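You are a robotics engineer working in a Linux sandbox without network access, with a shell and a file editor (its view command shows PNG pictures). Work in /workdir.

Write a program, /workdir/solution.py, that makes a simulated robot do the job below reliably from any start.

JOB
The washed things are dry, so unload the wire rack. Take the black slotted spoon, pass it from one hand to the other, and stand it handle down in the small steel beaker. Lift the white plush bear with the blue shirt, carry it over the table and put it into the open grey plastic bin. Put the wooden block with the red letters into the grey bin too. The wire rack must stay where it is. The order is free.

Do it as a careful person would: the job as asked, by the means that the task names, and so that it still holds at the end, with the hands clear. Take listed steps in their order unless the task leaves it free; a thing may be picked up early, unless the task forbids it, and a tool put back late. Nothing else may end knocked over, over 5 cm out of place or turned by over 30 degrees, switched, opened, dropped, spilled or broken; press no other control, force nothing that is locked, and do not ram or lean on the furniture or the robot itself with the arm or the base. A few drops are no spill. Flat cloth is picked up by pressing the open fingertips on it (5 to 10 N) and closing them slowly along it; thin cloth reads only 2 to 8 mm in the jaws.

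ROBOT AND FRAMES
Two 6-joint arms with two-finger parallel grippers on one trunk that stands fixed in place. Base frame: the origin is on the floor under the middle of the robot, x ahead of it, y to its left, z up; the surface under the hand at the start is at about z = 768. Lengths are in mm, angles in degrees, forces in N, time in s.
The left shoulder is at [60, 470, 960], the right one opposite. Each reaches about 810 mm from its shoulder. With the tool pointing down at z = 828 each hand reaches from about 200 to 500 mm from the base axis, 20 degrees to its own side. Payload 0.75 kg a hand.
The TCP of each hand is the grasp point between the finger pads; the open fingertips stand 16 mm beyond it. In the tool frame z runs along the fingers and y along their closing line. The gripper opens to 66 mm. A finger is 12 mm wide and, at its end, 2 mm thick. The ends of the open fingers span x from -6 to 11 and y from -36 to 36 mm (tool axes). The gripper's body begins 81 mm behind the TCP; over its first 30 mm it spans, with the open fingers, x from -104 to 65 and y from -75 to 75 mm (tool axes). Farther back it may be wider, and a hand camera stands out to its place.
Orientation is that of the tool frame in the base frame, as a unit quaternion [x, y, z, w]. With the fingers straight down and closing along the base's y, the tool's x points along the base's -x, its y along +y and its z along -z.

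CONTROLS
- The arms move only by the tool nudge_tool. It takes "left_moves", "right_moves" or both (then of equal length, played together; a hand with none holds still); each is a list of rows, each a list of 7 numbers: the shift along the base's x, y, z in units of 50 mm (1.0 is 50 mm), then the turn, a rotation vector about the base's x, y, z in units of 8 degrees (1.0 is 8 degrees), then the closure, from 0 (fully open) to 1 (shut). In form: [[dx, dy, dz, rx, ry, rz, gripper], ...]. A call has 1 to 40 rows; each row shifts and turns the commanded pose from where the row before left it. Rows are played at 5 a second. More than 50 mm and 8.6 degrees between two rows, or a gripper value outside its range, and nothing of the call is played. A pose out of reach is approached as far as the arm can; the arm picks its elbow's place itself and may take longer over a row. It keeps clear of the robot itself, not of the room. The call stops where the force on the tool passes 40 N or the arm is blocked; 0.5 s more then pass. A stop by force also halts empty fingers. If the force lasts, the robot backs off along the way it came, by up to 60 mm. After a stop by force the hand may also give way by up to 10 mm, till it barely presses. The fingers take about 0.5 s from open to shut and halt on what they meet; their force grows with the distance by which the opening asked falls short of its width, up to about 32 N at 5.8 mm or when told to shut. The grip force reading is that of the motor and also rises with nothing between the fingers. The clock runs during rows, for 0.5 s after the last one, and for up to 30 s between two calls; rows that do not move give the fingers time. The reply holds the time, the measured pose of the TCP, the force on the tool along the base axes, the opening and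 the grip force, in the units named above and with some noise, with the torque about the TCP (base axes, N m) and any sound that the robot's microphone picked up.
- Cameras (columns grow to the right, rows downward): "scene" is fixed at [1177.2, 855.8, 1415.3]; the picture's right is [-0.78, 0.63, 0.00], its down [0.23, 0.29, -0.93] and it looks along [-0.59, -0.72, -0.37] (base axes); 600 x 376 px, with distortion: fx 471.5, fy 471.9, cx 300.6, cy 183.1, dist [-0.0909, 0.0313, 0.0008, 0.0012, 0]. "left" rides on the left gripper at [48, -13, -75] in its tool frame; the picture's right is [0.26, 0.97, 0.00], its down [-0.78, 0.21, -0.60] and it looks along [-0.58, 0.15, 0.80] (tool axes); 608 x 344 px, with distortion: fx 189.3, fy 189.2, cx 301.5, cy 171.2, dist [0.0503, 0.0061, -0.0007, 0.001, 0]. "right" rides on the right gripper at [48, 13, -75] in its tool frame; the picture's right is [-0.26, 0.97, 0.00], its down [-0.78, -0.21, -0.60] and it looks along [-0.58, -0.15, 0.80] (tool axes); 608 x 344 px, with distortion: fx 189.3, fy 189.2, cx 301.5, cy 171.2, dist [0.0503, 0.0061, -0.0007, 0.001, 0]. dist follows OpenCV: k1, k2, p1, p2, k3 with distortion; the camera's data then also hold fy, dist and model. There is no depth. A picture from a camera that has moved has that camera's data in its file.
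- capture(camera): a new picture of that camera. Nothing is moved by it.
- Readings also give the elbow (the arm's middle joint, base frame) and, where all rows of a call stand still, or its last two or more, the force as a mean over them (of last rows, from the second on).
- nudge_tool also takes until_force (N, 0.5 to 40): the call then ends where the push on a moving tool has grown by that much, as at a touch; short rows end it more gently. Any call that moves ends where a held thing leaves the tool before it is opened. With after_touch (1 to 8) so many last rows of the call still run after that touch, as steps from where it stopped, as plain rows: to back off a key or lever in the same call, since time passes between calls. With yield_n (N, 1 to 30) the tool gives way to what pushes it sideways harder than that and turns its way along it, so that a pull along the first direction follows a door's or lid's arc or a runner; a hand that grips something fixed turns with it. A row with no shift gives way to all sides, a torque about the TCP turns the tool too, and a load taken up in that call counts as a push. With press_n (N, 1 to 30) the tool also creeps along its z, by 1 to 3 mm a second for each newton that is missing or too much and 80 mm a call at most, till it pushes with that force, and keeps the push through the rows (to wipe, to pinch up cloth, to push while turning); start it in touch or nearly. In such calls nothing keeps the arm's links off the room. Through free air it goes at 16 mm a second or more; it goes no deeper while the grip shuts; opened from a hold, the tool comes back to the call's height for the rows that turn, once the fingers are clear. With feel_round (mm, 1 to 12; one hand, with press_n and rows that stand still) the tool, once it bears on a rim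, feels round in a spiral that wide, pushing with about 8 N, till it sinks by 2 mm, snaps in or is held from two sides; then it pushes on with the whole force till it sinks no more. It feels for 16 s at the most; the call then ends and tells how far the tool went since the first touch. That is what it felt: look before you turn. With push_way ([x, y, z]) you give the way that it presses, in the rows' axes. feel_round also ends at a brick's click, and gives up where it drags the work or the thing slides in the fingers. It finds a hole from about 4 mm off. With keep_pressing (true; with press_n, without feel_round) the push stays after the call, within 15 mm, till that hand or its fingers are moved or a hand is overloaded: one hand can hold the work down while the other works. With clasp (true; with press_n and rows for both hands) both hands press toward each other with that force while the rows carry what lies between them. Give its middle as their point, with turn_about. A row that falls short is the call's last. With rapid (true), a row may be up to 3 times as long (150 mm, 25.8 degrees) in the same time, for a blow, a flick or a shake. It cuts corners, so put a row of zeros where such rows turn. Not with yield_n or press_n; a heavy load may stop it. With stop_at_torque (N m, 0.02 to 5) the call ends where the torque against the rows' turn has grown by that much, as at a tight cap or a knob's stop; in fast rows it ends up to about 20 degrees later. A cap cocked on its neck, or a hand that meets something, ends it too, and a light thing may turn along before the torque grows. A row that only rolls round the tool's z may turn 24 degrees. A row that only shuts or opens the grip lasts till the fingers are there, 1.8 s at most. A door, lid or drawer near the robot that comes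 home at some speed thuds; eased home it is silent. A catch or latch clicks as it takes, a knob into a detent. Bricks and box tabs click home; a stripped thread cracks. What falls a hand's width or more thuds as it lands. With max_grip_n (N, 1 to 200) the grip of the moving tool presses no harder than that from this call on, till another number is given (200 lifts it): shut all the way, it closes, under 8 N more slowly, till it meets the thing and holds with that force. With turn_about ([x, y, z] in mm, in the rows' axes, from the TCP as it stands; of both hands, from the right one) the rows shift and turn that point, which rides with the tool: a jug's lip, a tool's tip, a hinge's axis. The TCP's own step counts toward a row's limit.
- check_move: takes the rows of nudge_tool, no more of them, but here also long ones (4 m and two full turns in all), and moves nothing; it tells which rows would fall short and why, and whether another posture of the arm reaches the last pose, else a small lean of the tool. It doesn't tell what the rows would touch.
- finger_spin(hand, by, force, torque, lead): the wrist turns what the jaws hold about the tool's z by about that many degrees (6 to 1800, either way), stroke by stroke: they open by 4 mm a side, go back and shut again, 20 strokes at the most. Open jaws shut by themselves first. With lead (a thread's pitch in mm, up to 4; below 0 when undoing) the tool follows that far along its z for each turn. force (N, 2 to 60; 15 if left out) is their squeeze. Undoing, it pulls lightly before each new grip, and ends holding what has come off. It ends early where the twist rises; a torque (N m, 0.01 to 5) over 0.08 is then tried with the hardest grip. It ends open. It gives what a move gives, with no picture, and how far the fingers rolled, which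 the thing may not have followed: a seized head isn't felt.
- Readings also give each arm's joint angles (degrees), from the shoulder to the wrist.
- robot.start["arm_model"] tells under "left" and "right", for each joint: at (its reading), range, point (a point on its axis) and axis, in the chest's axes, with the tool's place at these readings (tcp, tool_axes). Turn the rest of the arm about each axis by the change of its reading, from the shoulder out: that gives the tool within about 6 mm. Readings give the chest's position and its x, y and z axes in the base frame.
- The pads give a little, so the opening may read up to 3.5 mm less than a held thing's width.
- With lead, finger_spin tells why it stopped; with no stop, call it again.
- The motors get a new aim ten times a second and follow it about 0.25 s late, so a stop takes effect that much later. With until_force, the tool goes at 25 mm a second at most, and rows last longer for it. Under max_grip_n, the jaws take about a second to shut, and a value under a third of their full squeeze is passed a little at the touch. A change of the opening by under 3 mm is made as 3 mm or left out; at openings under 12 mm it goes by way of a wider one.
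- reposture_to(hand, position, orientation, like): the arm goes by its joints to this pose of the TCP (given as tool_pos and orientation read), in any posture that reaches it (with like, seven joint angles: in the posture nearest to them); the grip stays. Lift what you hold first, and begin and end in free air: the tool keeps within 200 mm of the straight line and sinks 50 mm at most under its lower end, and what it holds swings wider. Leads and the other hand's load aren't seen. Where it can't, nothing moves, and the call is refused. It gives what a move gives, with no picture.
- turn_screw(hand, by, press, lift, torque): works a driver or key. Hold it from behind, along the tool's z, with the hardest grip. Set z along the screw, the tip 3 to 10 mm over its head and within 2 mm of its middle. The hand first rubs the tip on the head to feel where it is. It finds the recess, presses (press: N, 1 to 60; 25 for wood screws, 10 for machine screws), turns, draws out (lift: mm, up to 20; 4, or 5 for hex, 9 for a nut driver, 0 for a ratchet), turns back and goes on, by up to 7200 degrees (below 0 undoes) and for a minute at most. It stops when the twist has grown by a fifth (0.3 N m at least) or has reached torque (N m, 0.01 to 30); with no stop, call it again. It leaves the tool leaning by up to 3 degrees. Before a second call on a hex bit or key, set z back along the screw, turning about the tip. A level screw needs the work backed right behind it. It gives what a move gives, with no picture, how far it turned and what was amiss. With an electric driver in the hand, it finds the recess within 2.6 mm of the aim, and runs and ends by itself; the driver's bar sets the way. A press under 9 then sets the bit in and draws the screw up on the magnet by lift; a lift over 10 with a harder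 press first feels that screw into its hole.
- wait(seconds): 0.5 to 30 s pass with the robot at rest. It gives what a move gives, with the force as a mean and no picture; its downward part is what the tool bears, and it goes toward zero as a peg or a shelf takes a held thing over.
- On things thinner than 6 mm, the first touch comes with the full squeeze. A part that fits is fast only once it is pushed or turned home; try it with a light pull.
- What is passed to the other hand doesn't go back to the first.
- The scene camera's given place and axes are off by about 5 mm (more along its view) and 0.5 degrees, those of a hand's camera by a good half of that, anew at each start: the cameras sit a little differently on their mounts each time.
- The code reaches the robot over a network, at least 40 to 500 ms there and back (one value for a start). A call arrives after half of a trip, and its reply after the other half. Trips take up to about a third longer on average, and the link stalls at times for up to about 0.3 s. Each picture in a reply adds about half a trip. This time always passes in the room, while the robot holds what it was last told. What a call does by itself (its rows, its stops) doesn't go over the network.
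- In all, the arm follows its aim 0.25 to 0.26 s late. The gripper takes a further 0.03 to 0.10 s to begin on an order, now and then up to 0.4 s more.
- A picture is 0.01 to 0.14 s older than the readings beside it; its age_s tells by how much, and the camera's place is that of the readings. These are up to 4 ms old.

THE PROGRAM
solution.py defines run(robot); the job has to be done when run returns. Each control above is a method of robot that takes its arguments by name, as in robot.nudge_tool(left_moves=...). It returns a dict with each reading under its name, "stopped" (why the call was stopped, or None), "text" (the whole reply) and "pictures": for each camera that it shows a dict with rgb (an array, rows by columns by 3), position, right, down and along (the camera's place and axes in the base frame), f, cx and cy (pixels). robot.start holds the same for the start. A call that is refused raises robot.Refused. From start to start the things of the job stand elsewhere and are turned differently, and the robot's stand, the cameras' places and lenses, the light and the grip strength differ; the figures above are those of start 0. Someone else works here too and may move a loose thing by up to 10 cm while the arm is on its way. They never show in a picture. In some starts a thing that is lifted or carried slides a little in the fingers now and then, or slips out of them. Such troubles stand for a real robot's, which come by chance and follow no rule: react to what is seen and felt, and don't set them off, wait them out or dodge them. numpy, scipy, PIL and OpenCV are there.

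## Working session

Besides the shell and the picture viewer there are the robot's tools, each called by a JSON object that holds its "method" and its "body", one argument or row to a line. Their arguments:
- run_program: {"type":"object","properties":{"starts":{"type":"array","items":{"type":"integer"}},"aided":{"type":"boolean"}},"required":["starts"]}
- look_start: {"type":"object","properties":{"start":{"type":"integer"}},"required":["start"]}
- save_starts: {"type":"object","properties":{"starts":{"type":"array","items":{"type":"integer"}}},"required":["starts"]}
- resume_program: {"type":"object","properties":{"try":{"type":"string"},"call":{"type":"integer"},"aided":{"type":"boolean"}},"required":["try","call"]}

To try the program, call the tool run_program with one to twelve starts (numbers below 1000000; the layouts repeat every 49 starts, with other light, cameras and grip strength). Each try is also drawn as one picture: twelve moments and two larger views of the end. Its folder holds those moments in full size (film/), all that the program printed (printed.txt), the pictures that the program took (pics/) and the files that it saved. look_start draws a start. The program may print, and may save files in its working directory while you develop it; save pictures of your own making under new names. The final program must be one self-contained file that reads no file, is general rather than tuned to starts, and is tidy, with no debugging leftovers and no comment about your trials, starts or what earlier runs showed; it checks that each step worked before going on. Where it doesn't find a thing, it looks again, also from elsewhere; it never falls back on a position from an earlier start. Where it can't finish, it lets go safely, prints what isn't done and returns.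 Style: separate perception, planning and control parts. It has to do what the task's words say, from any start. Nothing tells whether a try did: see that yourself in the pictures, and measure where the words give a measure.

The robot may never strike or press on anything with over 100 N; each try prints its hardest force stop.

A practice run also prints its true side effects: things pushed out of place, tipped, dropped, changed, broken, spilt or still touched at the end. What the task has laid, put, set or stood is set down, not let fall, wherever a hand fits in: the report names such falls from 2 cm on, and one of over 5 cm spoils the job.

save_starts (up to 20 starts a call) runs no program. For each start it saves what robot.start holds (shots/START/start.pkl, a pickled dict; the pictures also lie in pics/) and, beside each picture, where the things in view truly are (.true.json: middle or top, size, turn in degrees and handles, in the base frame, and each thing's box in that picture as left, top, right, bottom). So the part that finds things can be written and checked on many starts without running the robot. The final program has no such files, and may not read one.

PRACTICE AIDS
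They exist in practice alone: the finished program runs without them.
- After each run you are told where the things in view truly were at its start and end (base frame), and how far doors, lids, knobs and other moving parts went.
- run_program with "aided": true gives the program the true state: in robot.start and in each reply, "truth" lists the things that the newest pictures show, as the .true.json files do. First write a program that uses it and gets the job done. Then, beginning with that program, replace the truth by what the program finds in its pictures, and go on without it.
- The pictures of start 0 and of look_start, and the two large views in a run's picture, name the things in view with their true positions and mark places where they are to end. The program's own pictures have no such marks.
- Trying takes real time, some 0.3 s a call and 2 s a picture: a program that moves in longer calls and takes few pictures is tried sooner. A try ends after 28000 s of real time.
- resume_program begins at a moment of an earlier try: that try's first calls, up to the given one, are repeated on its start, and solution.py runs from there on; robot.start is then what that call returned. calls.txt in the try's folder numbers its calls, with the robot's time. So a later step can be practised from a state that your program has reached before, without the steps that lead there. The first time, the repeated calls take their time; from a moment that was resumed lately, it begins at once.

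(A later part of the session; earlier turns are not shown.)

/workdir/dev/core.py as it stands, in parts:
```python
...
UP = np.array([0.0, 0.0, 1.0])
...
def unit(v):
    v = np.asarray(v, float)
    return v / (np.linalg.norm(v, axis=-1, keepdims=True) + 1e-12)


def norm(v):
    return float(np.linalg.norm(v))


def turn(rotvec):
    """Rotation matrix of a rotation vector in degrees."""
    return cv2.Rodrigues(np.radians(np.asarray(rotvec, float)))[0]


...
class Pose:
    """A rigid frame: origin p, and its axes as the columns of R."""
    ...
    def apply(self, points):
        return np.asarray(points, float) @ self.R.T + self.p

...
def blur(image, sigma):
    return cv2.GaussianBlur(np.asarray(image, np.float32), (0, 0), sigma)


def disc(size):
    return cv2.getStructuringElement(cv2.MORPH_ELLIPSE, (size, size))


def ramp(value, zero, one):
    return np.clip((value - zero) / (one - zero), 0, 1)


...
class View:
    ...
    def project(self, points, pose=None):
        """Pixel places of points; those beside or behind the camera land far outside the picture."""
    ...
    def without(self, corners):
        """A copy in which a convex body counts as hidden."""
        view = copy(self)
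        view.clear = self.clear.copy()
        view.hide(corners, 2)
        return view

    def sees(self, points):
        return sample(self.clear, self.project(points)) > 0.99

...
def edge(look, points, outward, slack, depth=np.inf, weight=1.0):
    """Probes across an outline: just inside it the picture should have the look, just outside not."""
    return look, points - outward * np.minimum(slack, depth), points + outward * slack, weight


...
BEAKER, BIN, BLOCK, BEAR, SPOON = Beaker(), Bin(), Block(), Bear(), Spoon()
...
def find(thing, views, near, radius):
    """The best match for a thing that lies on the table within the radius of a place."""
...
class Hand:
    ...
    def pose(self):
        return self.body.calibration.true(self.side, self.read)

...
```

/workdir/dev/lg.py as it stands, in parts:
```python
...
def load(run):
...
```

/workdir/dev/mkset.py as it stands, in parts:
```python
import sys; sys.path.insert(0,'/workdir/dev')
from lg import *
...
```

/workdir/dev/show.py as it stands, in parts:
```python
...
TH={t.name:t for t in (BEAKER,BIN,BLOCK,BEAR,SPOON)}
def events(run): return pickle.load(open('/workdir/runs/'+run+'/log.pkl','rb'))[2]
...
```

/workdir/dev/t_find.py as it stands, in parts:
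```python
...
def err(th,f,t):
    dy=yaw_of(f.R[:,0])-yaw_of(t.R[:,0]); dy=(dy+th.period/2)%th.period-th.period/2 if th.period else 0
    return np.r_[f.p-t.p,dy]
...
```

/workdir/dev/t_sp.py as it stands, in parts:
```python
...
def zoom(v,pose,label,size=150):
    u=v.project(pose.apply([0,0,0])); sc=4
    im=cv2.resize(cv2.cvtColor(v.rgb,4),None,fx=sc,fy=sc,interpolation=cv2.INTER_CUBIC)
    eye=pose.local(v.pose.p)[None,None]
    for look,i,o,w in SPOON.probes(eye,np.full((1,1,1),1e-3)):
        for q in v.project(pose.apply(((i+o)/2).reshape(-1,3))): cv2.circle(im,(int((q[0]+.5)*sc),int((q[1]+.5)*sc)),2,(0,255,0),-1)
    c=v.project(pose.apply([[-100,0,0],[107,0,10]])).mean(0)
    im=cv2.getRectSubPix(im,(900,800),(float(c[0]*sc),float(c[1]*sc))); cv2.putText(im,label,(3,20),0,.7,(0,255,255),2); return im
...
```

```bash
cd /workdir && python dev/show.py 014_start5 73 76 79 86 89 92 100 111 && python - <<'E'
import pickle,numpy as np
np.set_printoptions(precision=1,suppress=True,linewidth=200)
log,V,E,S=pickle.load(open('/workdir/runs/014_start5/log.pkl','rb'))
for n in (79,80,81,82,83,86,93,94,95):
    name,kw,r=log[n]
    print(n,name,{k:(len(v),np.round(np.sum(v,0),2)) if isinstance(v,list) else v for k,v in kw.items()},r.get('right_tool_pos'),r.get('right_width'),r.get('right_wrist_force'),r.get('right_grip_force'))
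    for t in r.get('truth') or []:
        if 'spoon' in t['name']: print('   ',t)
print(log[81][2]['text'])
for e in E:
    if e['thing']=='spoon': print(e['n'],e['what'],e['pose'][0],e['pose'][1][:,0].round(2),np.round(e['pose'][1][2]*57,1))
E
```

```text
79 capture {'camera': 'right'} None None None None
    {'name': 'slotted spoon', 'centre': [291.0, -96.0, 779.0], 'size': [41.0, 12.0, 208.0], 'yaw': -84.0, 'tilt': 99, 'foot_top_z': [758.0, 801.0]}
80 nudge_tool {'right_moves': (7, array([ 0. ,  0. , -1.1,  0. ,  0. ,  0. ,  0. ])), 'until_force': 20} [351.8, -88.6, 803.4] 65.7 [0.3, 1.6, 5.5] 0.1
    {'name': 'slotted spoon', 'centre': [291.0, -96.0, 779.0], 'size': [41.0, 12.0, 208.0], 'yaw': -84.0, 'tilt': 99, 'foot_top_z': [758.0, 801.0]}
81 nudge_tool {'right_moves': (3, array([0., 0., 0., 0., 0., 0., 3.]))} [351.1, -89.8, 801.1] 0.0 [2.6, 2.8, 1.2] 18.9
    {'name': 'slotted spoon', 'centre': [290.0, -100.0, 778.0], 'size': [41.0, 12.0, 208.0], 'yaw': 72.0, 'tilt': 94, 'foot_top_z': [765.0, 792.0]}
82 nudge_tool {'right_moves': (3, array([0., 0., 0., 0., 0., 0., 0.]))} [351.0, -89.8, 801.1] 65.7 [-2.9, -3.6, -1.2] 0.0
    {'name': 'slotted spoon', 'centre': [291.0, -106.0, 778.0], 'size': [41.0, 12.0, 208.0], 'yaw': 64.0, 'tilt': 94, 'foot_top_z': [765.0, 792.0]}
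83 nudge_tool {'right_moves': (15, array([ 0. ,  0. ,  2.5, -0. , -0. , -0.1,  0. ]))} [351.6, -88.5, 910.7] 65.7 [0.6, 0.9, -8.7] 0.1
    {'name': 'slotted spoon', 'centre': [291.0, -106.0, 778.0], 'size': [41.0, 12.0, 208.0], 'yaw': 64.0, 'tilt': 94, 'foot_top_z': [765.0, 792.0]}
86 capture {'camera': 'right'} None None None None
    {'name': 'slotted spoon', 'centre': [291.0, -106.0, 778.0], 'size': [41.0, 12.0, 208.0], 'yaw': 64.0, 'tilt': 94, 'foot_top_z': [765.0, 792.0]}
93 nudge_tool {'right_moves': (7, array([-0.1,  0. , -1.1, -0. ,  0.1,  0. ,  0. ])), 'until_force': 20} [361.0, -139.5, 791.3] 65.7 [3.0, 2.1, 5.1] 0.1
    {'name': 'slotted spoon', 'centre': [291.0, -106.0, 778.0], 'size': [41.0, 12.0, 208.0], 'yaw': 64.0, 'tilt': 94, 'foot_top_z': [765.0, 792.0]}
94 nudge_tool {'right_moves': (3, array([0., 0., 0., 0., 0., 0., 3.]))} [359.4, -140.1, 789.7] 10.5 [-1.1, -1.3, 3.7] 24.1
    {'name': 'slotted spoon', 'centre': [290.0, -106.0, 778.0], 'size': [41.0, 12.0, 208.0], 'yaw': 64.0, 'tilt': 94, 'foot_top_z': [765.0, 792.0]}
95 nudge_tool {'right_moves': (18, array([-0.1, -0.1,  3.1, -0. , -0.1, -0.2, 18. ]))} [351.7, -147.2, 927.4] 10.5 [-0.4, -0.7, -9.2] 24.1
    {'name': 'slotted spoon', 'centre': [281.0, -113.0, 921.0], 'size': [41.0, 12.0, 208.0], 'yaw': 63.0, 'tilt': 91, 'foot_top_z': [912.0, 929.0]}
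t: 202.5
left_tool_pos: [402.9, 296.5, 1079.9]
left_orientation: [0.673, 0.675, -0.234, 0.194]
left_wrist_force: [2.5, 0.6, 1.1]
left_mean force: [6.87, -1.69, -0.2]
left_torque: [-0.08, 0.08, -0.03]
left_width: 66.0
left_grip_force: 0.1
left_joint angles: [9.4, -0.2, 0.0, 93.5, 35.4, 84.9, -83.2]
left_elbow: [118.0, 460.0, 1260.0]
right_tool_pos: [351.1, -89.8, 801.1]
right_orientation: [0.998, 0.06, 0.017, 0.014]
right_wrist_force: [2.6, 2.8, 1.2]
right_mean force: [-1.61, -2.18, 4.27]
right_torque: [-0.24, 0.25, -0.01]
right_width: 0.0
right_grip_force: 18.9
right_joint angles: [53.6, 36.8, 0.0, 86.3, -3.0, 56.9, -131.7]
right_elbow: [195.0, -287.0, 1165.1]
right joints allow a turn about the tool's z of: [300.0, -40.0]
chest position: [0.0, 0.0, 960.3]
chest axes: [[1.0, 0.0, 0.0], [0.0, 1.0, 0.0], [0.0, 0.0, 1.0]]
stopped in row 2 (right hand): the held thing left the tool; the commanded pose is now the measured one
13 hint [ 295.  -111.6  777.8] [-1.  -0.1 -0.1] [-8.5  3.5 56.3]
73 spot [ 294.3 -112.2  782.2] [-1.  -0.1 -0.3] [-15.4  -1.1  54.9]
76 confirm [ 295.6 -111.8  782.5] [-1.  -0.1 -0.3] [-15.2  -1.5  54.9]
79 confirm [ 296.  -112.2  782.8] [-1.  -0.1 -0.3] [-14.8  -1.8  55. ]
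86 spot [ 292.2 -124.9  779.6] [-0.9  0.4 -0.1] [-6.4 -2.7 56.6]
89 confirm [ 293.9 -126.1  780.1] [-0.9  0.4 -0.1] [-6.4 -2.9 56.6]
92 confirm [ 295.4 -126.8  780.4] [-0.9  0.4 -0.1] [-6.3 -3.2 56.6]
100 held [402.5  17.1 975.2] [0.  0.8 0.6] [32.8  1.3 46.6]
111 held [ 408.2    6.6 1000.7] [0.  1.  0.2] [14.5 -3.  55.1]
116 held [ 456.4  138.5 1007.7] [-0.1  0.1  1. ] [56.3 -8.8  1.2]
119 held [425.5  89.8 988.9] [-0.1  0.1  1. ] [56.6 -7.   0.7]
130 stands [425.4 104.9 864.3] [-0.3  0.3  0.9] [52.8  0.  21.5]
```

View /workdir/view/a.png

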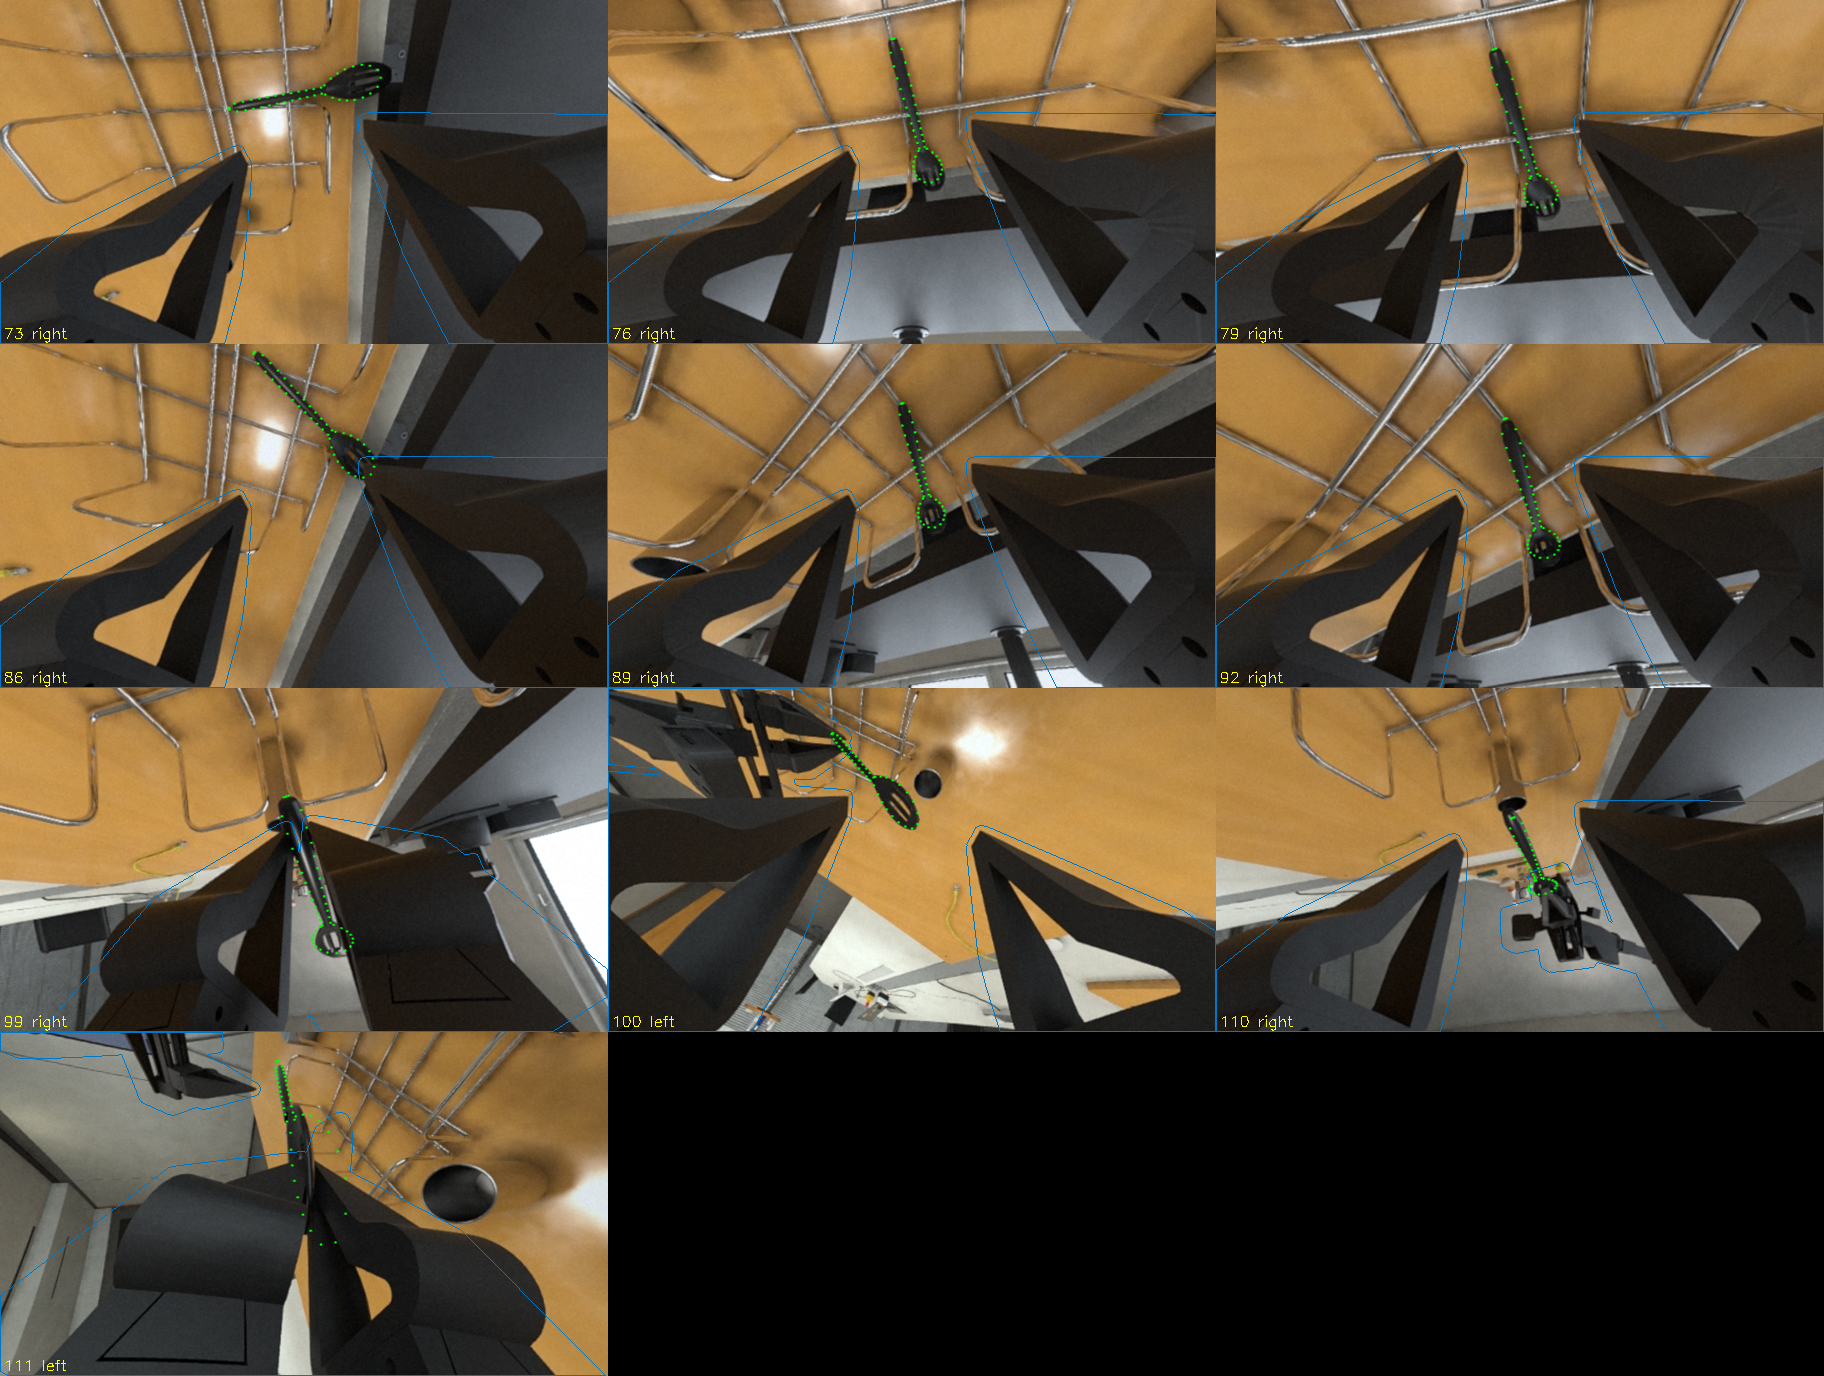

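```bash
cd /workdir && cat dev/lg.py dev/ds.py dev/mkset.py && cat > dev/zoom.py <<'E'
# zoom.py thing run... : crops round every sighting of a thing
import sys; sys.path.insert(0,'/workdir/dev')
from show import *
th=TH[sys.argv[1]]; ims=[]
for run in sys.argv[2:]:
    log,V=load(run)
    for e in events(run):
        if e['thing']==th.name and e['what'] in('spot','confirm') and e['true'] is not None:
            v=V[e['view']]; t=Pose(*e['true']); c=v.project(t.p); d=norm(t.p-v.pose.p); r=max(int(189*45/d),16)
            im=cv2.getRectSubPix(cv2.cvtColor(v.rgb,4),(2*r,2*r),tuple(map(float,c))); im=cv2.resize(im,(200,200),interpolation=cv2.INTER_CUBIC)
            cv2.putText(im,'%s %d d%d'%(run[-2:],e['n'],d),(3,12),0,.45,(0,255,255)); ims.append(im)
W=9
while len(ims)%W: ims.append(0*ims[0])
cv2.imwrite('/workdir/view/a.png',np.vstack([np.hstack(ims[i:i+W]) for i in range(0,len(ims),W)]))
E
python dev/zoom.py block 014_start3 014_start4 014_start5 014_start7 009_start2
```

```text
import sys,pickle,glob,time; sys.path.insert(0,'/workdir/dev')
from core import *
from mont import montage
np.set_printoptions(precision=1,suppress=True,linewidth=200)
def load(run):
    if not run.startswith('/'): run='/workdir/runs/'+run
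    log,V=pickle.load(open(run+'/log.pkl','rb'))[:2]; out=[]
    for d in V:
        rep=log[d['n']][2]
        if d['side'] not in rep.get('pictures',{}): rep=log[0][2]
        v=View(rep['pictures'][d['side']],Pose(*d['pose'])); v.side=d['side']; v.n=d['n']; v.fitted=d['fitted']
        v.rack=Pose(*d['rack']) if d['rack'] else None; v.hands={h:(Pose(p,R),w) for h,(p,R,w) in d['hands'].items()}
        v.clear=np.unpackbits(d['clear'])[:v.clear.size].reshape(v.clear.shape).astype(np.float32); v.truth=rep.get('truth'); out.append(v)
    return log,out
def gridimg(M,A,B,sc=3,step=20,label=''):
    im=cv2.resize((np.clip(M,0,1)*255).astype(np.uint8),None,fx=sc,fy=sc,interpolation=cv2.INTER_LINEAR)
    if im.ndim==2: im=cv2.cvtColor(im,8)
    for a in range(int(np.ceil(A[0]/step))*step,int(A[-1]),step):
        r=int(((a-A[0])/(A[1]-A[0])+.5)*sc); cv2.line(im,(0,r),(2000,r),(0,110,0),1); cv2.putText(im,str(a),(0,r),0,.35,(0,255,255))
    for b in range(int(np.ceil(B[0]/step))*step,int(B[-1]),step):
        r=int(((b-B[0])/(B[1]-B[0])+.5)*sc); cv2.line(im,(r,0),(r,2000),(0,110,0),1); cv2.putText(im,str(b),(r,10),0,.35,(0,255,255))
    cv2.putText(im,label,(im.shape[1]-70,im.shape[0]-8),0,.7,(0,255,255),2); return im
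import sys; sys.path.insert(0,'/workdir/dev')
from lg import *
def set0():
    out=[]
    for o in pickle.load(open('/workdir/dev/set0.pkl','rb')):
        v=View(o['pic'],Pose(*o['pose'])); v.side=o['side']; v.s=o['s']; v.rack=Pose(*o['rack']); v.W=Pose(*o['W']); v.T=o['T']; v.name='%d%s'%(v.s,v.side[0])
        v.clear=np.unpackbits(o['clear'])[:v.clear.size].reshape(v.clear.shape).astype(np.float32)
        out.append(v)
    return out
import sys; sys.path.insert(0,'/workdir/dev')
from lg import *
import geo
class Fake:
    def __init__(s,st): s.start=st
out=[]; E=[]
for s in range(60):
    st=geo.start(s); T=geo.truth(s); b=Body(Fake(st)); f=find_rack(View(st['pictures']['scene']),0.22)
    if not f: print(s,'no rack'); continue
    b.rack,b.scene_pose=f; t=T['wire rack']; W=b.rack@Pose(at_height(t['centre'],TABLE),turn([0,0,t['yaw']+90])).inv()
    E.append(np.r_[b.rack.p[:2]-t['centre'][:2],yaw_of(W.R[:,0])])
    for side,pic in st['pictures'].items():
        v=b.look(side,pic)
        if side!='scene' and not v.fitted: print(s,side,'not fitted'); continue
        out.append(dict(pic=pic,pose=(v.pose.p,v.pose.R),side=side,s=s,rack=(b.rack.p,b.rack.R),W=(W.p,W.R),T=T,clear=np.packbits(v.clear>.5)))
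E=np.array(E); print(E.mean(0),E.std(0),abs(E).max(0))
pickle.dump(out,open('/workdir/dev/set0.pkl','wb'))
```

View /workdir/view/a.png

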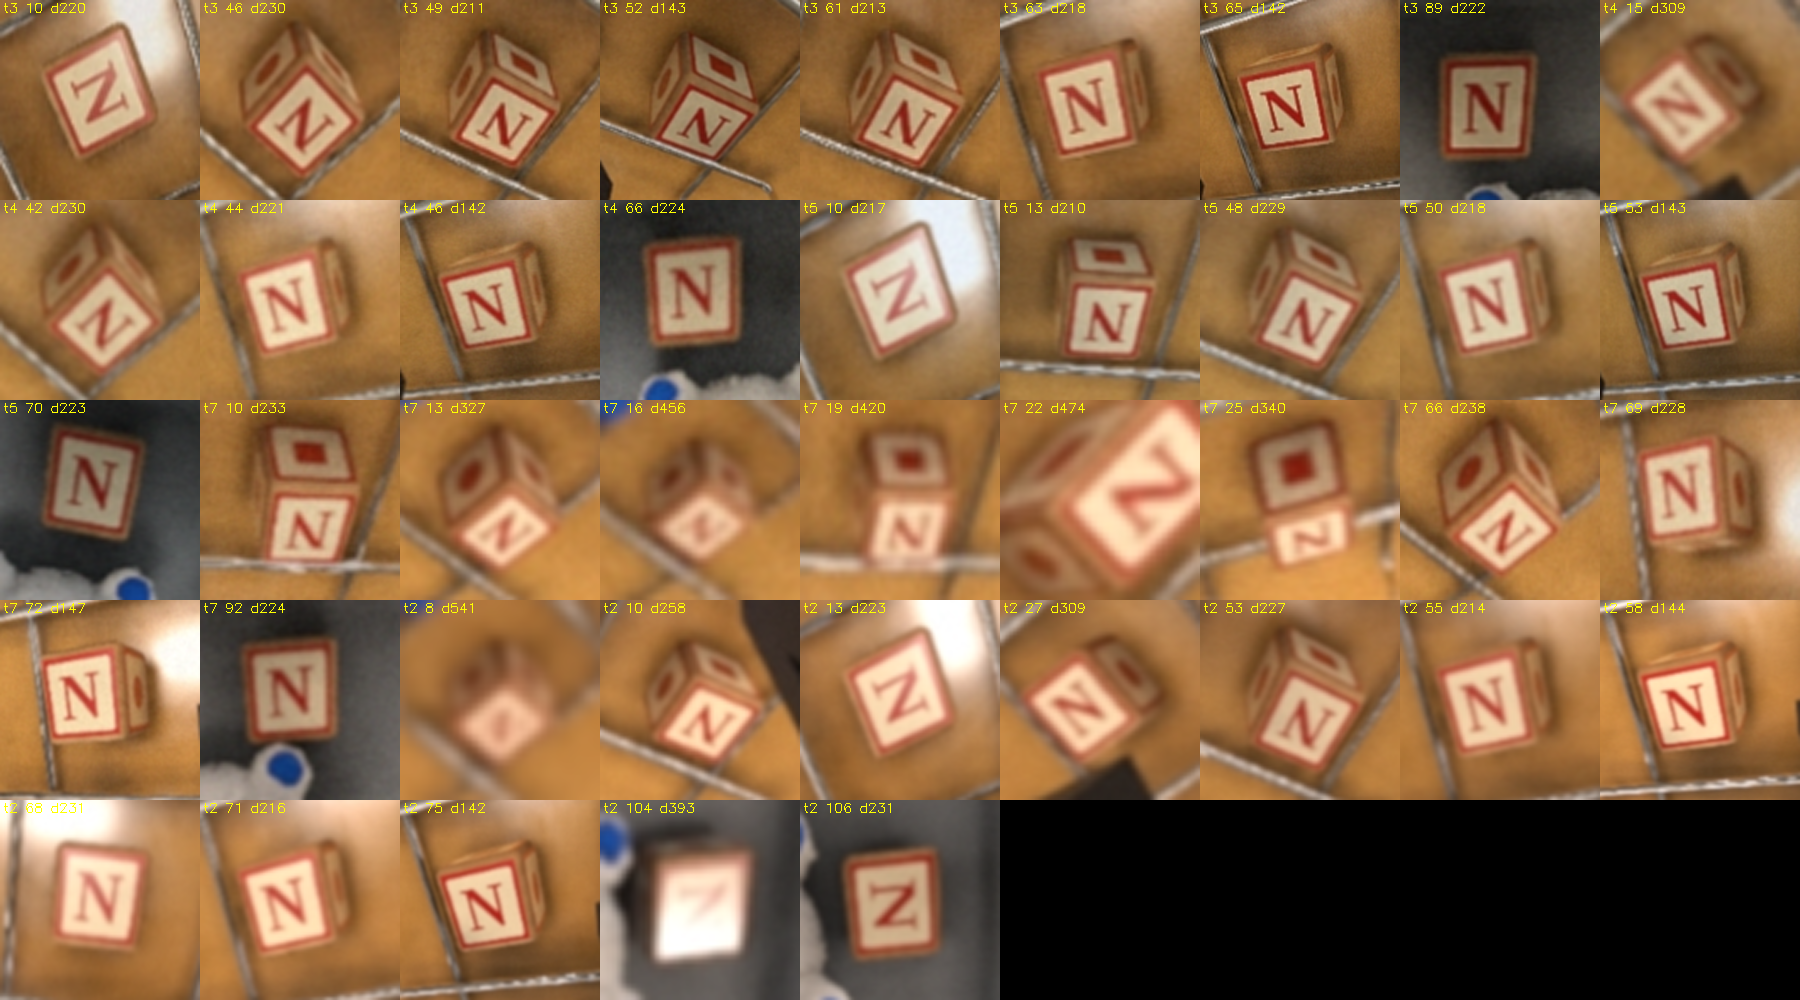

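```bash
cd /workdir && cat > dev/t_blk.py <<'E'
# all views of runs with the true pose of a lying thing
import sys; sys.path.insert(0,'/workdir/dev')
from show import *
import core
def cases(th, runs=None, whats=('spot','confirm')):
    out=[]
    for run in runs or sorted(glob.glob('/workdir/runs/0*')):
        run=run.split('/')[-1]
        if int(run[:3])<9: continue
        try: log,V=load(run); E=events(run)
        except Exception as e: continue
        for e in E:
            if e['thing']==th.name and e['what'] in whats and e['true'] is not None:
                v=V[e['view']]; v.name='%s:%d'%(run,e['n']); out.append((v,Pose(*e['true'])))
    return out
def evaluate(th,C,label,verbose=False):
    rng=np.random.default_rng(0); R=[]; N=[]
    for v,t in C:
        if v.sees(t.apply(th.skin)).mean()<.8: continue
        f=find(th,[v],t.p+rng.uniform(-60,60,3),130); e=err(th,f.pose,t); d=norm(t.p-v.pose.p)
        ok=norm(e[:2])<9 and abs(e[3])<8; R.append([ok,f.contrast,d,*e])
        w=v.without(t.apply(th.skin*1.3)); g=find(th,[w],t.p,330); N.append(g.contrast)
        if verbose or not ok: print('   ',v.name,'d%d c %.2f'%(d,f.contrast),e,'neg %.2f'%g.contrast)
    R=np.array(R); np.set_printoptions(precision=2); ok=R[:,0]>0; near=R[:,2]<280
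    print(label,len(R),'ok',ok.sum(),'near',np.percentile(R[ok&near,1],[0,10,50]),'far',np.percentile(R[ok&~near,1],[0,10,50]),'neg',np.percentile(N,[50,90,100]),'err sd',R[ok&near,3:].std(0)); np.set_printoptions(precision=1)
if __name__=='__main__':
    th=TH[sys.argv[1]]; evaluate(th,cases(th),th.name,len(sys.argv)>2)
E
cat > /tmp/x.py <<'E'
import sys; sys.path.insert(0,'/workdir/dev')
from t_blk import *
C=cases(BLOCK)
evaluate(BLOCK,C,'old')
for v,t in C:
    r,g,b=np.moveaxis(v.log_rgb,-1,0); L=v.looks
    L['pale']=ramp(cv2.morphologyEx(g,cv2.MORPH_TOPHAT,disc(21)),0.05,0.45)*ramp(r-g,0.5,0.25)*ramp(b-r,-0.05,-0.15)
    L['pale2']=ramp(g-blur(g,6),-0.15,0.2)*ramp(b-r,-0.05,-0.15)
    L['red2']=ramp(r-g,0.2,0.65)
def mk(look,wt,ws,wsign,red='red'):
    def probes(eye,slack):
        s=BLOCK; frame,band,sign=(half*s.square+17*UP for half in (14.5,10.8,3)); out=[]
        for k,R in enumerate(s.faces):
            w=np.maximum(unit(eye-17*R[:,2])@R[:,2]-0.2,0)*(1 if k==0 else ws)
            out.append((red,frame@R.T,band@R.T,5.5*w))
            if look: out.append((look,band@R.T,frame@R.T,5.5*w*wt))
            if wsign: out.append((red,sign[1::3]@R.T,band[1::3]@R.T,5.5*w*wsign))
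        return out
    return probes
for a in [('pale',1,1,0),('pale2',1,1,0),('pale',1,.5,2,'red2'),(None,1,.5,2,'red2'),('pale2',1,.5,2,'red2')]:
    BLOCK.probes=mk(*a); evaluate(BLOCK,C,str(a))
E
python /tmp/x.py
```

```text
    009_start2:10 d258 c 0.17 [-13.2   5.7   0.1 -41.9] neg 0.06
    009_start2:75 d142 c 0.31 [ 1.7 12.6  0.1 -1.3] neg 0.03
    009_start2:104 d393 c 0.07 [-91.3  71.3  -4.   -4.1] neg 0.09
    013_start2:52 d469 c 0.01 [-29.7  86.8  -4.   15.2] neg 0.03
    014_start3:52 d143 c 0.30 [ -4.1   4.2  -0.2 -44.6] neg 0.09
    014_start3:63 d218 c 0.34 [ -3.5   4.3   0.7 -43.1] neg 0.08
    014_start4:15 d309 c 0.11 [ 0.9 13.  -0.6  0.6] neg 0.05
    014_start5:13 d210 c 0.24 [-11.    0.3   0.2  11. ] neg 0.02
    014_start5:53 d143 c 0.40 [ -3.1   4.4  -0.7 -43.2] neg 0.02
    014_start7:10 d233 c 0.24 [-11.8   0.4  -0.8   8.1] neg 0.05
    014_start7:13 d327 c 0.12 [ -4.  -10.3   0.2  43.9] neg 0.05
    014_start7:19 d420 c 0.13 [-13.9  -0.7   0.4  13.2] neg 0.06
    014_start7:22 d474 c 0.16 [-9.3 -0.2  0.2 18.3] neg 0.05
    014_start7:66 d238 c 0.16 [ -2.5   3.7   0.4 -44.1] neg 0.07
old 42 ok 28 near [0.18 0.33 0.47] far [0.09 0.09 0.2 ] neg [0.06 0.09 0.1 ] err sd [1.24 2.   1.52 0.73]
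    009_start2:104 d393 c 0.07 [-91.4  59.1  -3.9 -18. ] neg 0.02
    013_start2:52 d469 c 0.06 [-52.9  67.2  -3.6  34.8] neg 0.13
    014_start7:13 d327 c 0.15 [-10.1   1.2   0.1  -3.7] neg 0.16
('pale', 1, 1, 0) 42 ok 39 near [0.46 0.62 0.72] far [0.24 0.25 0.52] neg [0.14 0.26 0.44] err sd [1.14 1.82 1.59 0.91]
    009_start2:104 d393 c 0.13 [-70.1  60.8  -4.3  -3.9] neg 0.13
    013_start2:52 d469 c 0.09 [-43.5  67.6  -3.8   6.4] neg 0.14
    014_start7:13 d327 c 0.15 [-15.6 -13.   -0.3 -13.2] neg 0.13
('pale2', 1, 1, 0) 42 ok 39 near [0.46 0.61 0.69] far [0.22 0.23 0.47] neg [0.15 0.22 0.28] err sd [1.08 1.82 1.35 0.89]
    009_start2:104 d393 c 0.07 [-72.8  60.1  -4.   -1. ] neg 0.04
    013_start2:52 d469 c 0.03 [-51.3  68.   -3.9  39.2] neg 0.13
    014_start7:13 d327 c 0.16 [ 12.2 -16.1   0.1  -8.5] neg 0.15
    014_start7:19 d420 c 0.17 [-13.5  -0.5   0.1  12.9] neg 0.19
('pale', 1, 0.5, 2, 'red2') 42 ok 38 near [0.4  0.61 0.71] far [0.24 0.27 0.55] neg [0.18 0.26 0.48] err sd [1.13 1.93 1.36 0.98]
    009_start2:8 d541 c 0.09 [18.2  1.3 -0.2 40.1] neg 0.08
    009_start2:104 d393 c 0.10 [-74.8  59.6  -4.   39.4] neg 0.07
    013_start2:52 d469 c 0.02 [ 44.1  81.3  -3.9 -36.3] neg 0.06
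    014_start4:15 d309 c 0.13 [17.8 -4.1 -0.3 44.6] neg 0.14
    014_start5:53 d143 c 0.46 [ -3.1  -2.7  -1.6 -43.5] neg 0.05
    014_start7:10 d233 c 0.21 [-17.1  11.2   0.1 -42.6] neg 0.06
    014_start7:13 d327 c 0.19 [15.9 -8.2  0.  33.7] neg 0.12
    014_start7:16 d456 c 0.10 [ 12.8 -17.8   0.2  34.6] neg 0.03
    014_start7:19 d420 c 0.13 [ -7.2  14.7  -0.1 -37. ] neg 0.13
    014_start7:66 d238 c 0.24 [17.2 -5.3  0.5 44.2] neg 0.16
(None, 1, 0.5, 2, 'red2') 42 ok 32 near [0.22 0.4  0.58] far [0.39 0.4  0.44] neg [0.12 0.17 0.22] err sd [1.22 1.89 1.48 0.89]
    009_start2:104 d393 c 0.14 [-70.6  60.9  -3.8  -3.4] neg 0.09
    013_start2:52 d469 c 0.06 [-46.   64.8  -4.   -0.9] neg 0.09
    014_start5:53 d143 c 0.44 [ -3.   -2.3  -0.4 -44.2] neg 0.12
    014_start7:13 d327 c 0.15 [ 14.1 -13.2  -0.3   6.3] neg 0.19
    014_start7:19 d420 c 0.17 [-13.6  -0.7   0.2  13.7] neg 0.18
    014_start7:66 d238 c 0.22 [ 13.9 -13.5   0.5   7.6] neg 0.26
('pale2', 1, 0.5, 2, 'red2') 42 ok 36 near [0.31 0.59 0.68] far [0.22 0.24 0.5 ] neg [0.19 0.28 0.45] err sd [1.17 2.3  1.34 0.52]
```

```bash
cd /workdir && cat > /tmp/x.py <<'E'
import sys; sys.path.insert(0,'/workdir/dev')
from t_blk import *
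C=cases(BLOCK)
for v,t in C:
    r,g,b=np.moveaxis(v.log_rgb,-1,0); L=v.looks
    L['pale2']=ramp(g-blur(g,6),-0.15,0.2)*ramp(b-r,-0.05,-0.15)
    L['pale3']=ramp(g-blur(g,6),-0.15,0.2)*ramp(b-r,-0.05,-0.15)*ramp(cv2.dilate(r-g,disc(9)),0.45,0.6)
    L['pale4']=ramp(g-blur(g,6),-0.1,0.25)*ramp(b-r,0,-0.1)
out_=np.array([turn(yaw * UP) @ [1, 0, 0] for yaw in range(0, 360, 90) for share in range(3)])
def mk(look,wt,ws,soft):
    def probes(eye,slack):
        s=BLOCK; frame,band,mid=(half*s.square+17*UP for half in (14.5,10.8,12.6)); out=[]
        for k,R in enumerate(s.faces):
            w=np.maximum(unit(eye-17*R[:,2])@R[:,2]-0.2,0)*(1 if k==0 else ws)
            out.append(('red',frame@R.T,band@R.T,5.5*w))
            if soft: out.append(edge(look,mid@R.T,out_@R.T,np.maximum(slack,1.8),depth=3,weight=5.5*w*wt))
            else: out.append((look,band@R.T,frame@R.T,5.5*w*wt))
        return out
    return probes
for a in [('pale2',1,1,1),('pale3',1,1,0),('pale3',1,1,1),('pale4',1,1,1),('pale4',1,1.5,0)]:
    BLOCK.probes=mk(*a); evaluate(BLOCK,C,str(a))
E
python /tmp/x.py
```

```text
    009_start2:10 d258 c 0.21 [ -1.6   3.6   0.1 -45. ] neg 0.20
    009_start2:104 d393 c 0.12 [-70.3  61.2  -4.6  -4.7] neg 0.10
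    013_start2:52 d469 c 0.10 [-44.8  69.3  -3.8   2.7] neg 0.15
    014_start4:46 d142 c 0.41 [ -1.6   3.8   1.7 -43.4] neg 0.14
    014_start5:13 d210 c 0.34 [-10.1   0.2  -0.7   8.2] neg 0.10
    014_start5:53 d143 c 0.45 [ -2.1   4.6   0.1 -43.6] neg 0.17
    014_start7:13 d327 c 0.14 [-11.6   9.    0.4  44.8] neg 0.19
    014_start7:16 d456 c 0.19 [ -0.5   0.2   0.4 -28.4] neg 0.08
    014_start7:19 d420 c 0.22 [-13.3  -0.2   0.4   5.3] neg 0.12
('pale2', 1, 1, 1) 42 ok 33 near [0.46 0.61 0.69] far [0.28 0.35 0.49] neg [0.14 0.23 0.29] err sd [1.17 1.89 1.33 0.72]
    009_start2:10 d258 c 0.13 [ -1.  -11.1  -0.4 -24.9] neg 0.03
    009_start2:13 d223 c 0.20 [-11.    1.2  -0.4   0.6] neg 0.04
    009_start2:104 d393 c 0.04 [-91.1  71.6  -4.   -3.7] neg 0.05
    013_start2:52 d469 c 0.01 [-31.3  87.   -4.   10.4] neg 0.01
    014_start4:44 d221 c 0.28 [ -3.5   5.6  -0.3 -43.8] neg 0.03
    014_start4:66 d224 c 0.37 [  7.2   1.6  -4.  -44.5] neg 0.03
    014_start5:10 d217 c 0.10 [-15.2   2.3  -0.5 -20.6] neg 0.02
    014_start5:50 d218 c 0.27 [ -3.    5.3   0.4 -45. ] neg 0.02
    014_start5:53 d143 c 0.41 [ -3.4   5.9  -1.4 -43.4] neg 0.01
    014_start7:10 d233 c 0.30 [-12.9  -0.   -0.4  19.4] neg 0.02
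    014_start7:13 d327 c 0.12 [ -0.5 -13.7   0.4 -20.4] neg 0.03
    014_start7:19 d420 c 0.13 [-14.3  -0.9   0.6  15.5] neg 0.03
    014_start7:66 d238 c 0.28 [ -0.6 -12.9   0.7 -21.1] neg 0.03
('pale3', 1, 1, 0) 42 ok 29 near [0.2  0.29 0.46] far [0.04 0.05 0.18] neg [0.03 0.05 0.06] err sd [1.42 1.98 1.47 0.69]
    009_start2:10 d258 c 0.17 [-11.1   1.5  -0.3   9.7] neg 0.03
    009_start2:104 d393 c 0.04 [-91.1  71.6  -4.   -3.7] neg 0.04
    013_start2:52 d469 c 0.01 [-31.3  87.   -4.   10.4] neg 0.01
    014_start3:52 d143 c 0.33 [-4.   3.6  0.3 45. ] neg 0.04
    014_start7:13 d327 c 0.10 [-15.4 -12.5  -0.1 -19.7] neg 0.03
    014_start7:19 d420 c 0.13 [-14.8  -1.3  -0.3   2.3] neg 0.03
    014_start7:66 d238 c 0.22 [ -1.  -11.9   0.2 -24.7] neg 0.03
('pale3', 1, 1, 1) 42 ok 35 near [0.12 0.31 0.49] far [0.04 0.04 0.19] neg [0.03 0.04 0.06] err sd [1.22 1.91 1.48 0.93]
    009_start2:104 d393 c 0.10 [-70.1  60.9  -4.2  -8.2] neg 0.10
    013_start2:52 d469 c 0.08 [-44.   70.   -4.1   5.6] neg 0.13
    014_start5:13 d210 c 0.32 [-11.1   0.9  -0.4   8.4] neg 0.09
    014_start5:53 d143 c 0.47 [ -2.5   4.4  -0.2 -42.4] neg 0.16
    014_start7:13 d327 c 0.14 [-11.7   9.5   0.4 -44.2] neg 0.19
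    014_start7:19 d420 c 0.22 [-13.5  -0.1   0.4   4.3] neg 0.18
    014_start7:22 d474 c 0.25 [ 3.1 -3.1 -0.1 44.6] neg 0.10
('pale4', 1, 1, 1) 42 ok 35 near [0.5  0.61 0.71] far [0.29 0.3  0.5 ] neg [0.14 0.24 0.34] err sd [1.16 1.93 1.28 0.78]
    009_start2:104 d393 c 0.09 [-70.4  59.9  -3.9  -4.3] neg 0.09
    013_start2:52 d469 c 0.08 [-38.1  72.6  -4.3  17.2] neg 0.12
    014_start7:13 d327 c 0.14 [  2.1  15.1  -0.2 -13.2] neg 0.12
    014_start7:22 d474 c 0.22 [  3.5  -2.8  -0.6 -44.1] neg 0.08
('pale4', 1, 1.5, 0) 42 ok 38 near [0.49 0.61 0.69] far [0.22 0.22 0.4 ] neg [0.14 0.23 0.28] err sd [1.14 1.7  1.35 0.82]
```

```bash
cd /workdir && sed -i '$d' /tmp/x.py && sed -i '$d' /tmp/x.py && cat >> /tmp/x.py <<'E'
for cell in ((2.5,9),(3,10),(2,10)):
  for a in [('pale2',1,1,0),('pale3',1,1,0)]:
    BLOCK.cell=cell; BLOCK.probes=mk(*a); t=time.time(); evaluate(BLOCK,C,str(a)+str(cell)); print(time.time()-t)
E
python /tmp/x.py
```

```text
    009_start2:10 d258 c 0.26 [-14.    4.9   0.2 -38.7] neg 0.33
    009_start2:75 d142 c 0.43 [ -0.9   4.6  -0.2 -43.1] neg 0.13
    009_start2:104 d393 c 0.13 [-70.1  61.   -4.   -3.5] neg 0.06
    013_start2:52 d469 c 0.09 [-46.6  65.7  -3.7  -0.3] neg 0.10
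    014_start4:46 d142 c 0.42 [ -2.4   5.1  -0.8 -43.3] neg 0.14
    014_start7:10 d233 c 0.33 [-12.5   0.5   0.6  11.5] neg 0.08
    014_start7:13 d327 c 0.15 [-15.6 -13.   -0.4 -13.2] neg 0.19
    014_start7:19 d420 c 0.21 [-13.1  -0.6   0.2  13.7] neg 0.09
    014_start7:66 d238 c 0.28 [  0.2 -11.8  -0.  -20.2] neg 0.22
('pale2', 1, 1, 0)(2.5, 9) 42 ok 33 near [0.46 0.63 0.69] far [0.23 0.23 0.48] neg [0.13 0.21 0.33] err sd [1.18 1.92 1.49 0.57]
14.993956804275513
    009_start2:10 d258 c 0.12 [  1.4 -12.3   0.4  -8.2] neg 0.04
    009_start2:27 d309 c 0.19 [ -2.1   5.7   0.2 -40.9] neg 0.01
    009_start2:104 d393 c 0.01 [-86.3  69.2  -4.   19.4] neg 0.01
    013_start2:52 d469 c 0.01 [-48.9  78.5  -4.  -14.2] neg 0.01
    014_start4:44 d221 c 0.28 [ -3.2   5.4  -0.3 -44.1] neg 0.03
    014_start4:46 d142 c 0.36 [ -2.3   4.3  -0.2 -42.6] neg 0.02
    014_start5:10 d217 c 0.10 [-16.7   2.7   0.1 -29.3] neg 0.02
    014_start5:50 d218 c 0.28 [ -3.5   5.7  -1.3 -44.7] neg 0.02
    014_start7:10 d233 c 0.31 [-13.5  -0.5   0.4  20.4] neg 0.03
    014_start7:13 d327 c 0.12 [ -0.3 -13.2   0.1 -20.3] neg 0.02
    014_start7:16 d456 c 0.02 [-4.  -9.4  0.  44.5] neg 0.02
    014_start7:19 d420 c 0.13 [-14.1  -1.2   0.3  14.1] neg 0.03
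    014_start7:66 d238 c 0.29 [  0.4 -11.4  -0.6 -21.5] neg 0.03
('pale3', 1, 1, 0)(2.5, 9) 42 ok 29 near [0.19 0.28 0.47] far [0.04 0.07 0.21] neg [0.02 0.05 0.05] err sd [1.16 1.93 1.5  0.81]
14.725160598754883
    009_start2:75 d142 c 0.45 [ -1.7   4.9  -1.6 -43.3] neg 0.15
    009_start2:104 d393 c 0.13 [-70.2  61.1  -4.   -3.8] neg 0.06
    013_start2:52 d469 c 0.09 [-43.5  67.2  -4.    5.8] neg 0.12
    014_start4:46 d142 c 0.41 [ -2.2   4.5  -0.8 -43.2] neg 0.15
    014_start5:13 d210 c 0.36 [-11.2  -0.1   0.7  13.1] neg 0.11
    014_start7:13 d327 c 0.15 [-15.4 -13.   -0.4 -13.1] neg 0.19
    014_start7:19 d420 c 0.21 [-12.8  -0.4  -0.   14. ] neg 0.15
('pale2', 1, 1, 0)(3, 10) 42 ok 35 near [0.46 0.61 0.69] far [0.22 0.23 0.49] neg [0.14 0.21 0.28] err sd [1.18 1.9  1.5  0.76]
14.321515321731567
    009_start2:10 d258 c 0.13 [ -0.6 -11.2  -0.2 -24.5] neg 0.03
    009_start2:104 d393 c 0.01 [-86.2  67.9  -4.1  19.2] neg 0.01
    013_start2:52 d469 c 0.01 [-31.1  86.7  -4.   11.1] neg 0.01
    014_start4:44 d221 c 0.28 [ -3.2   5.8   0.  -44.5] neg 0.03
    014_start4:46 d142 c 0.37 [ -3.    4.7  -0.7 -41.6] neg 0.04
    014_start5:10 d217 c 0.10 [-15.    2.4  -0.2 -20.8] neg 0.01
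    014_start5:50 d218 c 0.28 [-2.7  5.5 -0.6 44.9] neg 0.02
    014_start7:10 d233 c 0.32 [-13.   -0.4   0.4  19.8] neg 0.03
    014_start7:13 d327 c 0.12 [ -0.5 -13.5   0.2 -20.4] neg 0.02
    014_start7:16 d456 c 0.02 [-3.8 -9.5 -0.1 44. ] neg 0.02
    014_start7:19 d420 c 0.15 [-34.6  -3.3  -0.2   1. ] neg 0.03
    014_start7:66 d238 c 0.29 [  0.  -12.   -0.  -21.1] neg 0.03
    014_start7:72 d147 c 0.43 [ -2.4   5.   -0.9 -43.5] neg 0.04
('pale3', 1, 1, 0)(3, 10) 42 ok 29 near [0.19 0.28 0.45] far [0.04 0.08 0.22] neg [0.03 0.04 0.06] err sd [1.18 2.05 1.52 0.8 ]
14.766860961914062
    009_start2:104 d393 c 0.13 [-70.2  61.1  -4.1  -3.6] neg 0.06
    013_start2:52 d469 c 0.09 [-46.   64.9  -4.2  -0.3] neg 0.10
    014_start3:52 d143 c 0.45 [  3.5  -3.4  -0.6 -43.7] neg 0.23
    014_start7:13 d327 c 0.15 [ -0.2 -13.    0.4 -18.9] neg 0.07
    014_start7:19 d420 c 0.21 [-13.3  -0.6   0.4  13.2] neg 0.06
    014_start7:66 d238 c 0.28 [  0.1 -12.    0.3 -20.4] neg 0.19
('pale2', 1, 1, 0)(2, 10) 42 ok 36 near [0.46 0.61 0.69] far [0.18 0.19 0.49] neg [0.12 0.25 0.41] err sd [1.13 1.9  1.44 0.78]
14.819571018218994
    009_start2:104 d393 c 0.01 [-84.5  71.2  -4.1  10.1] neg 0.01
    013_start2:52 d469 c 0.00 [-47.7  78.7  -4.   -9.9] neg 0.01
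    014_start3:52 d143 c 0.35 [ 3.   4.4 -0.3 44.3] neg 0.05
    014_start4:44 d221 c 0.29 [ -3.4   6.   -0.9 -44.4] neg 0.03
    014_start4:46 d142 c 0.37 [ -2.4   4.2  -0.6 -42.2] neg 0.03
    014_start5:13 d210 c 0.23 [ 4.4 -3.  -0.1 44.7] neg 0.01
    014_start5:50 d218 c 0.28 [ -3.1   5.5  -1.1 -44.8] neg 0.02
    014_start7:10 d233 c 0.31 [-13.6  -0.7   0.9  20.6] neg 0.03
    014_start7:13 d327 c 0.12 [ -0.4 -13.4   0.1 -20.2] neg 0.02
    014_start7:16 d456 c 0.02 [-4.  -9.5  0.  44.2] neg 0.01
    014_start7:19 d420 c 0.13 [-14.2  -1.    0.4  14.9] neg 0.03
    014_start7:66 d238 c 0.29 [  0.1 -11.6  -0.3 -21.4] neg 0.03
('pale3', 1, 1, 0)(2, 10) 42 ok 30 near [0.08 0.21 0.43] far [0.04 0.08 0.22] neg [0.02 0.05 0.07] err sd [1.1  2.01 1.44 0.73]
14.229053497314453
```

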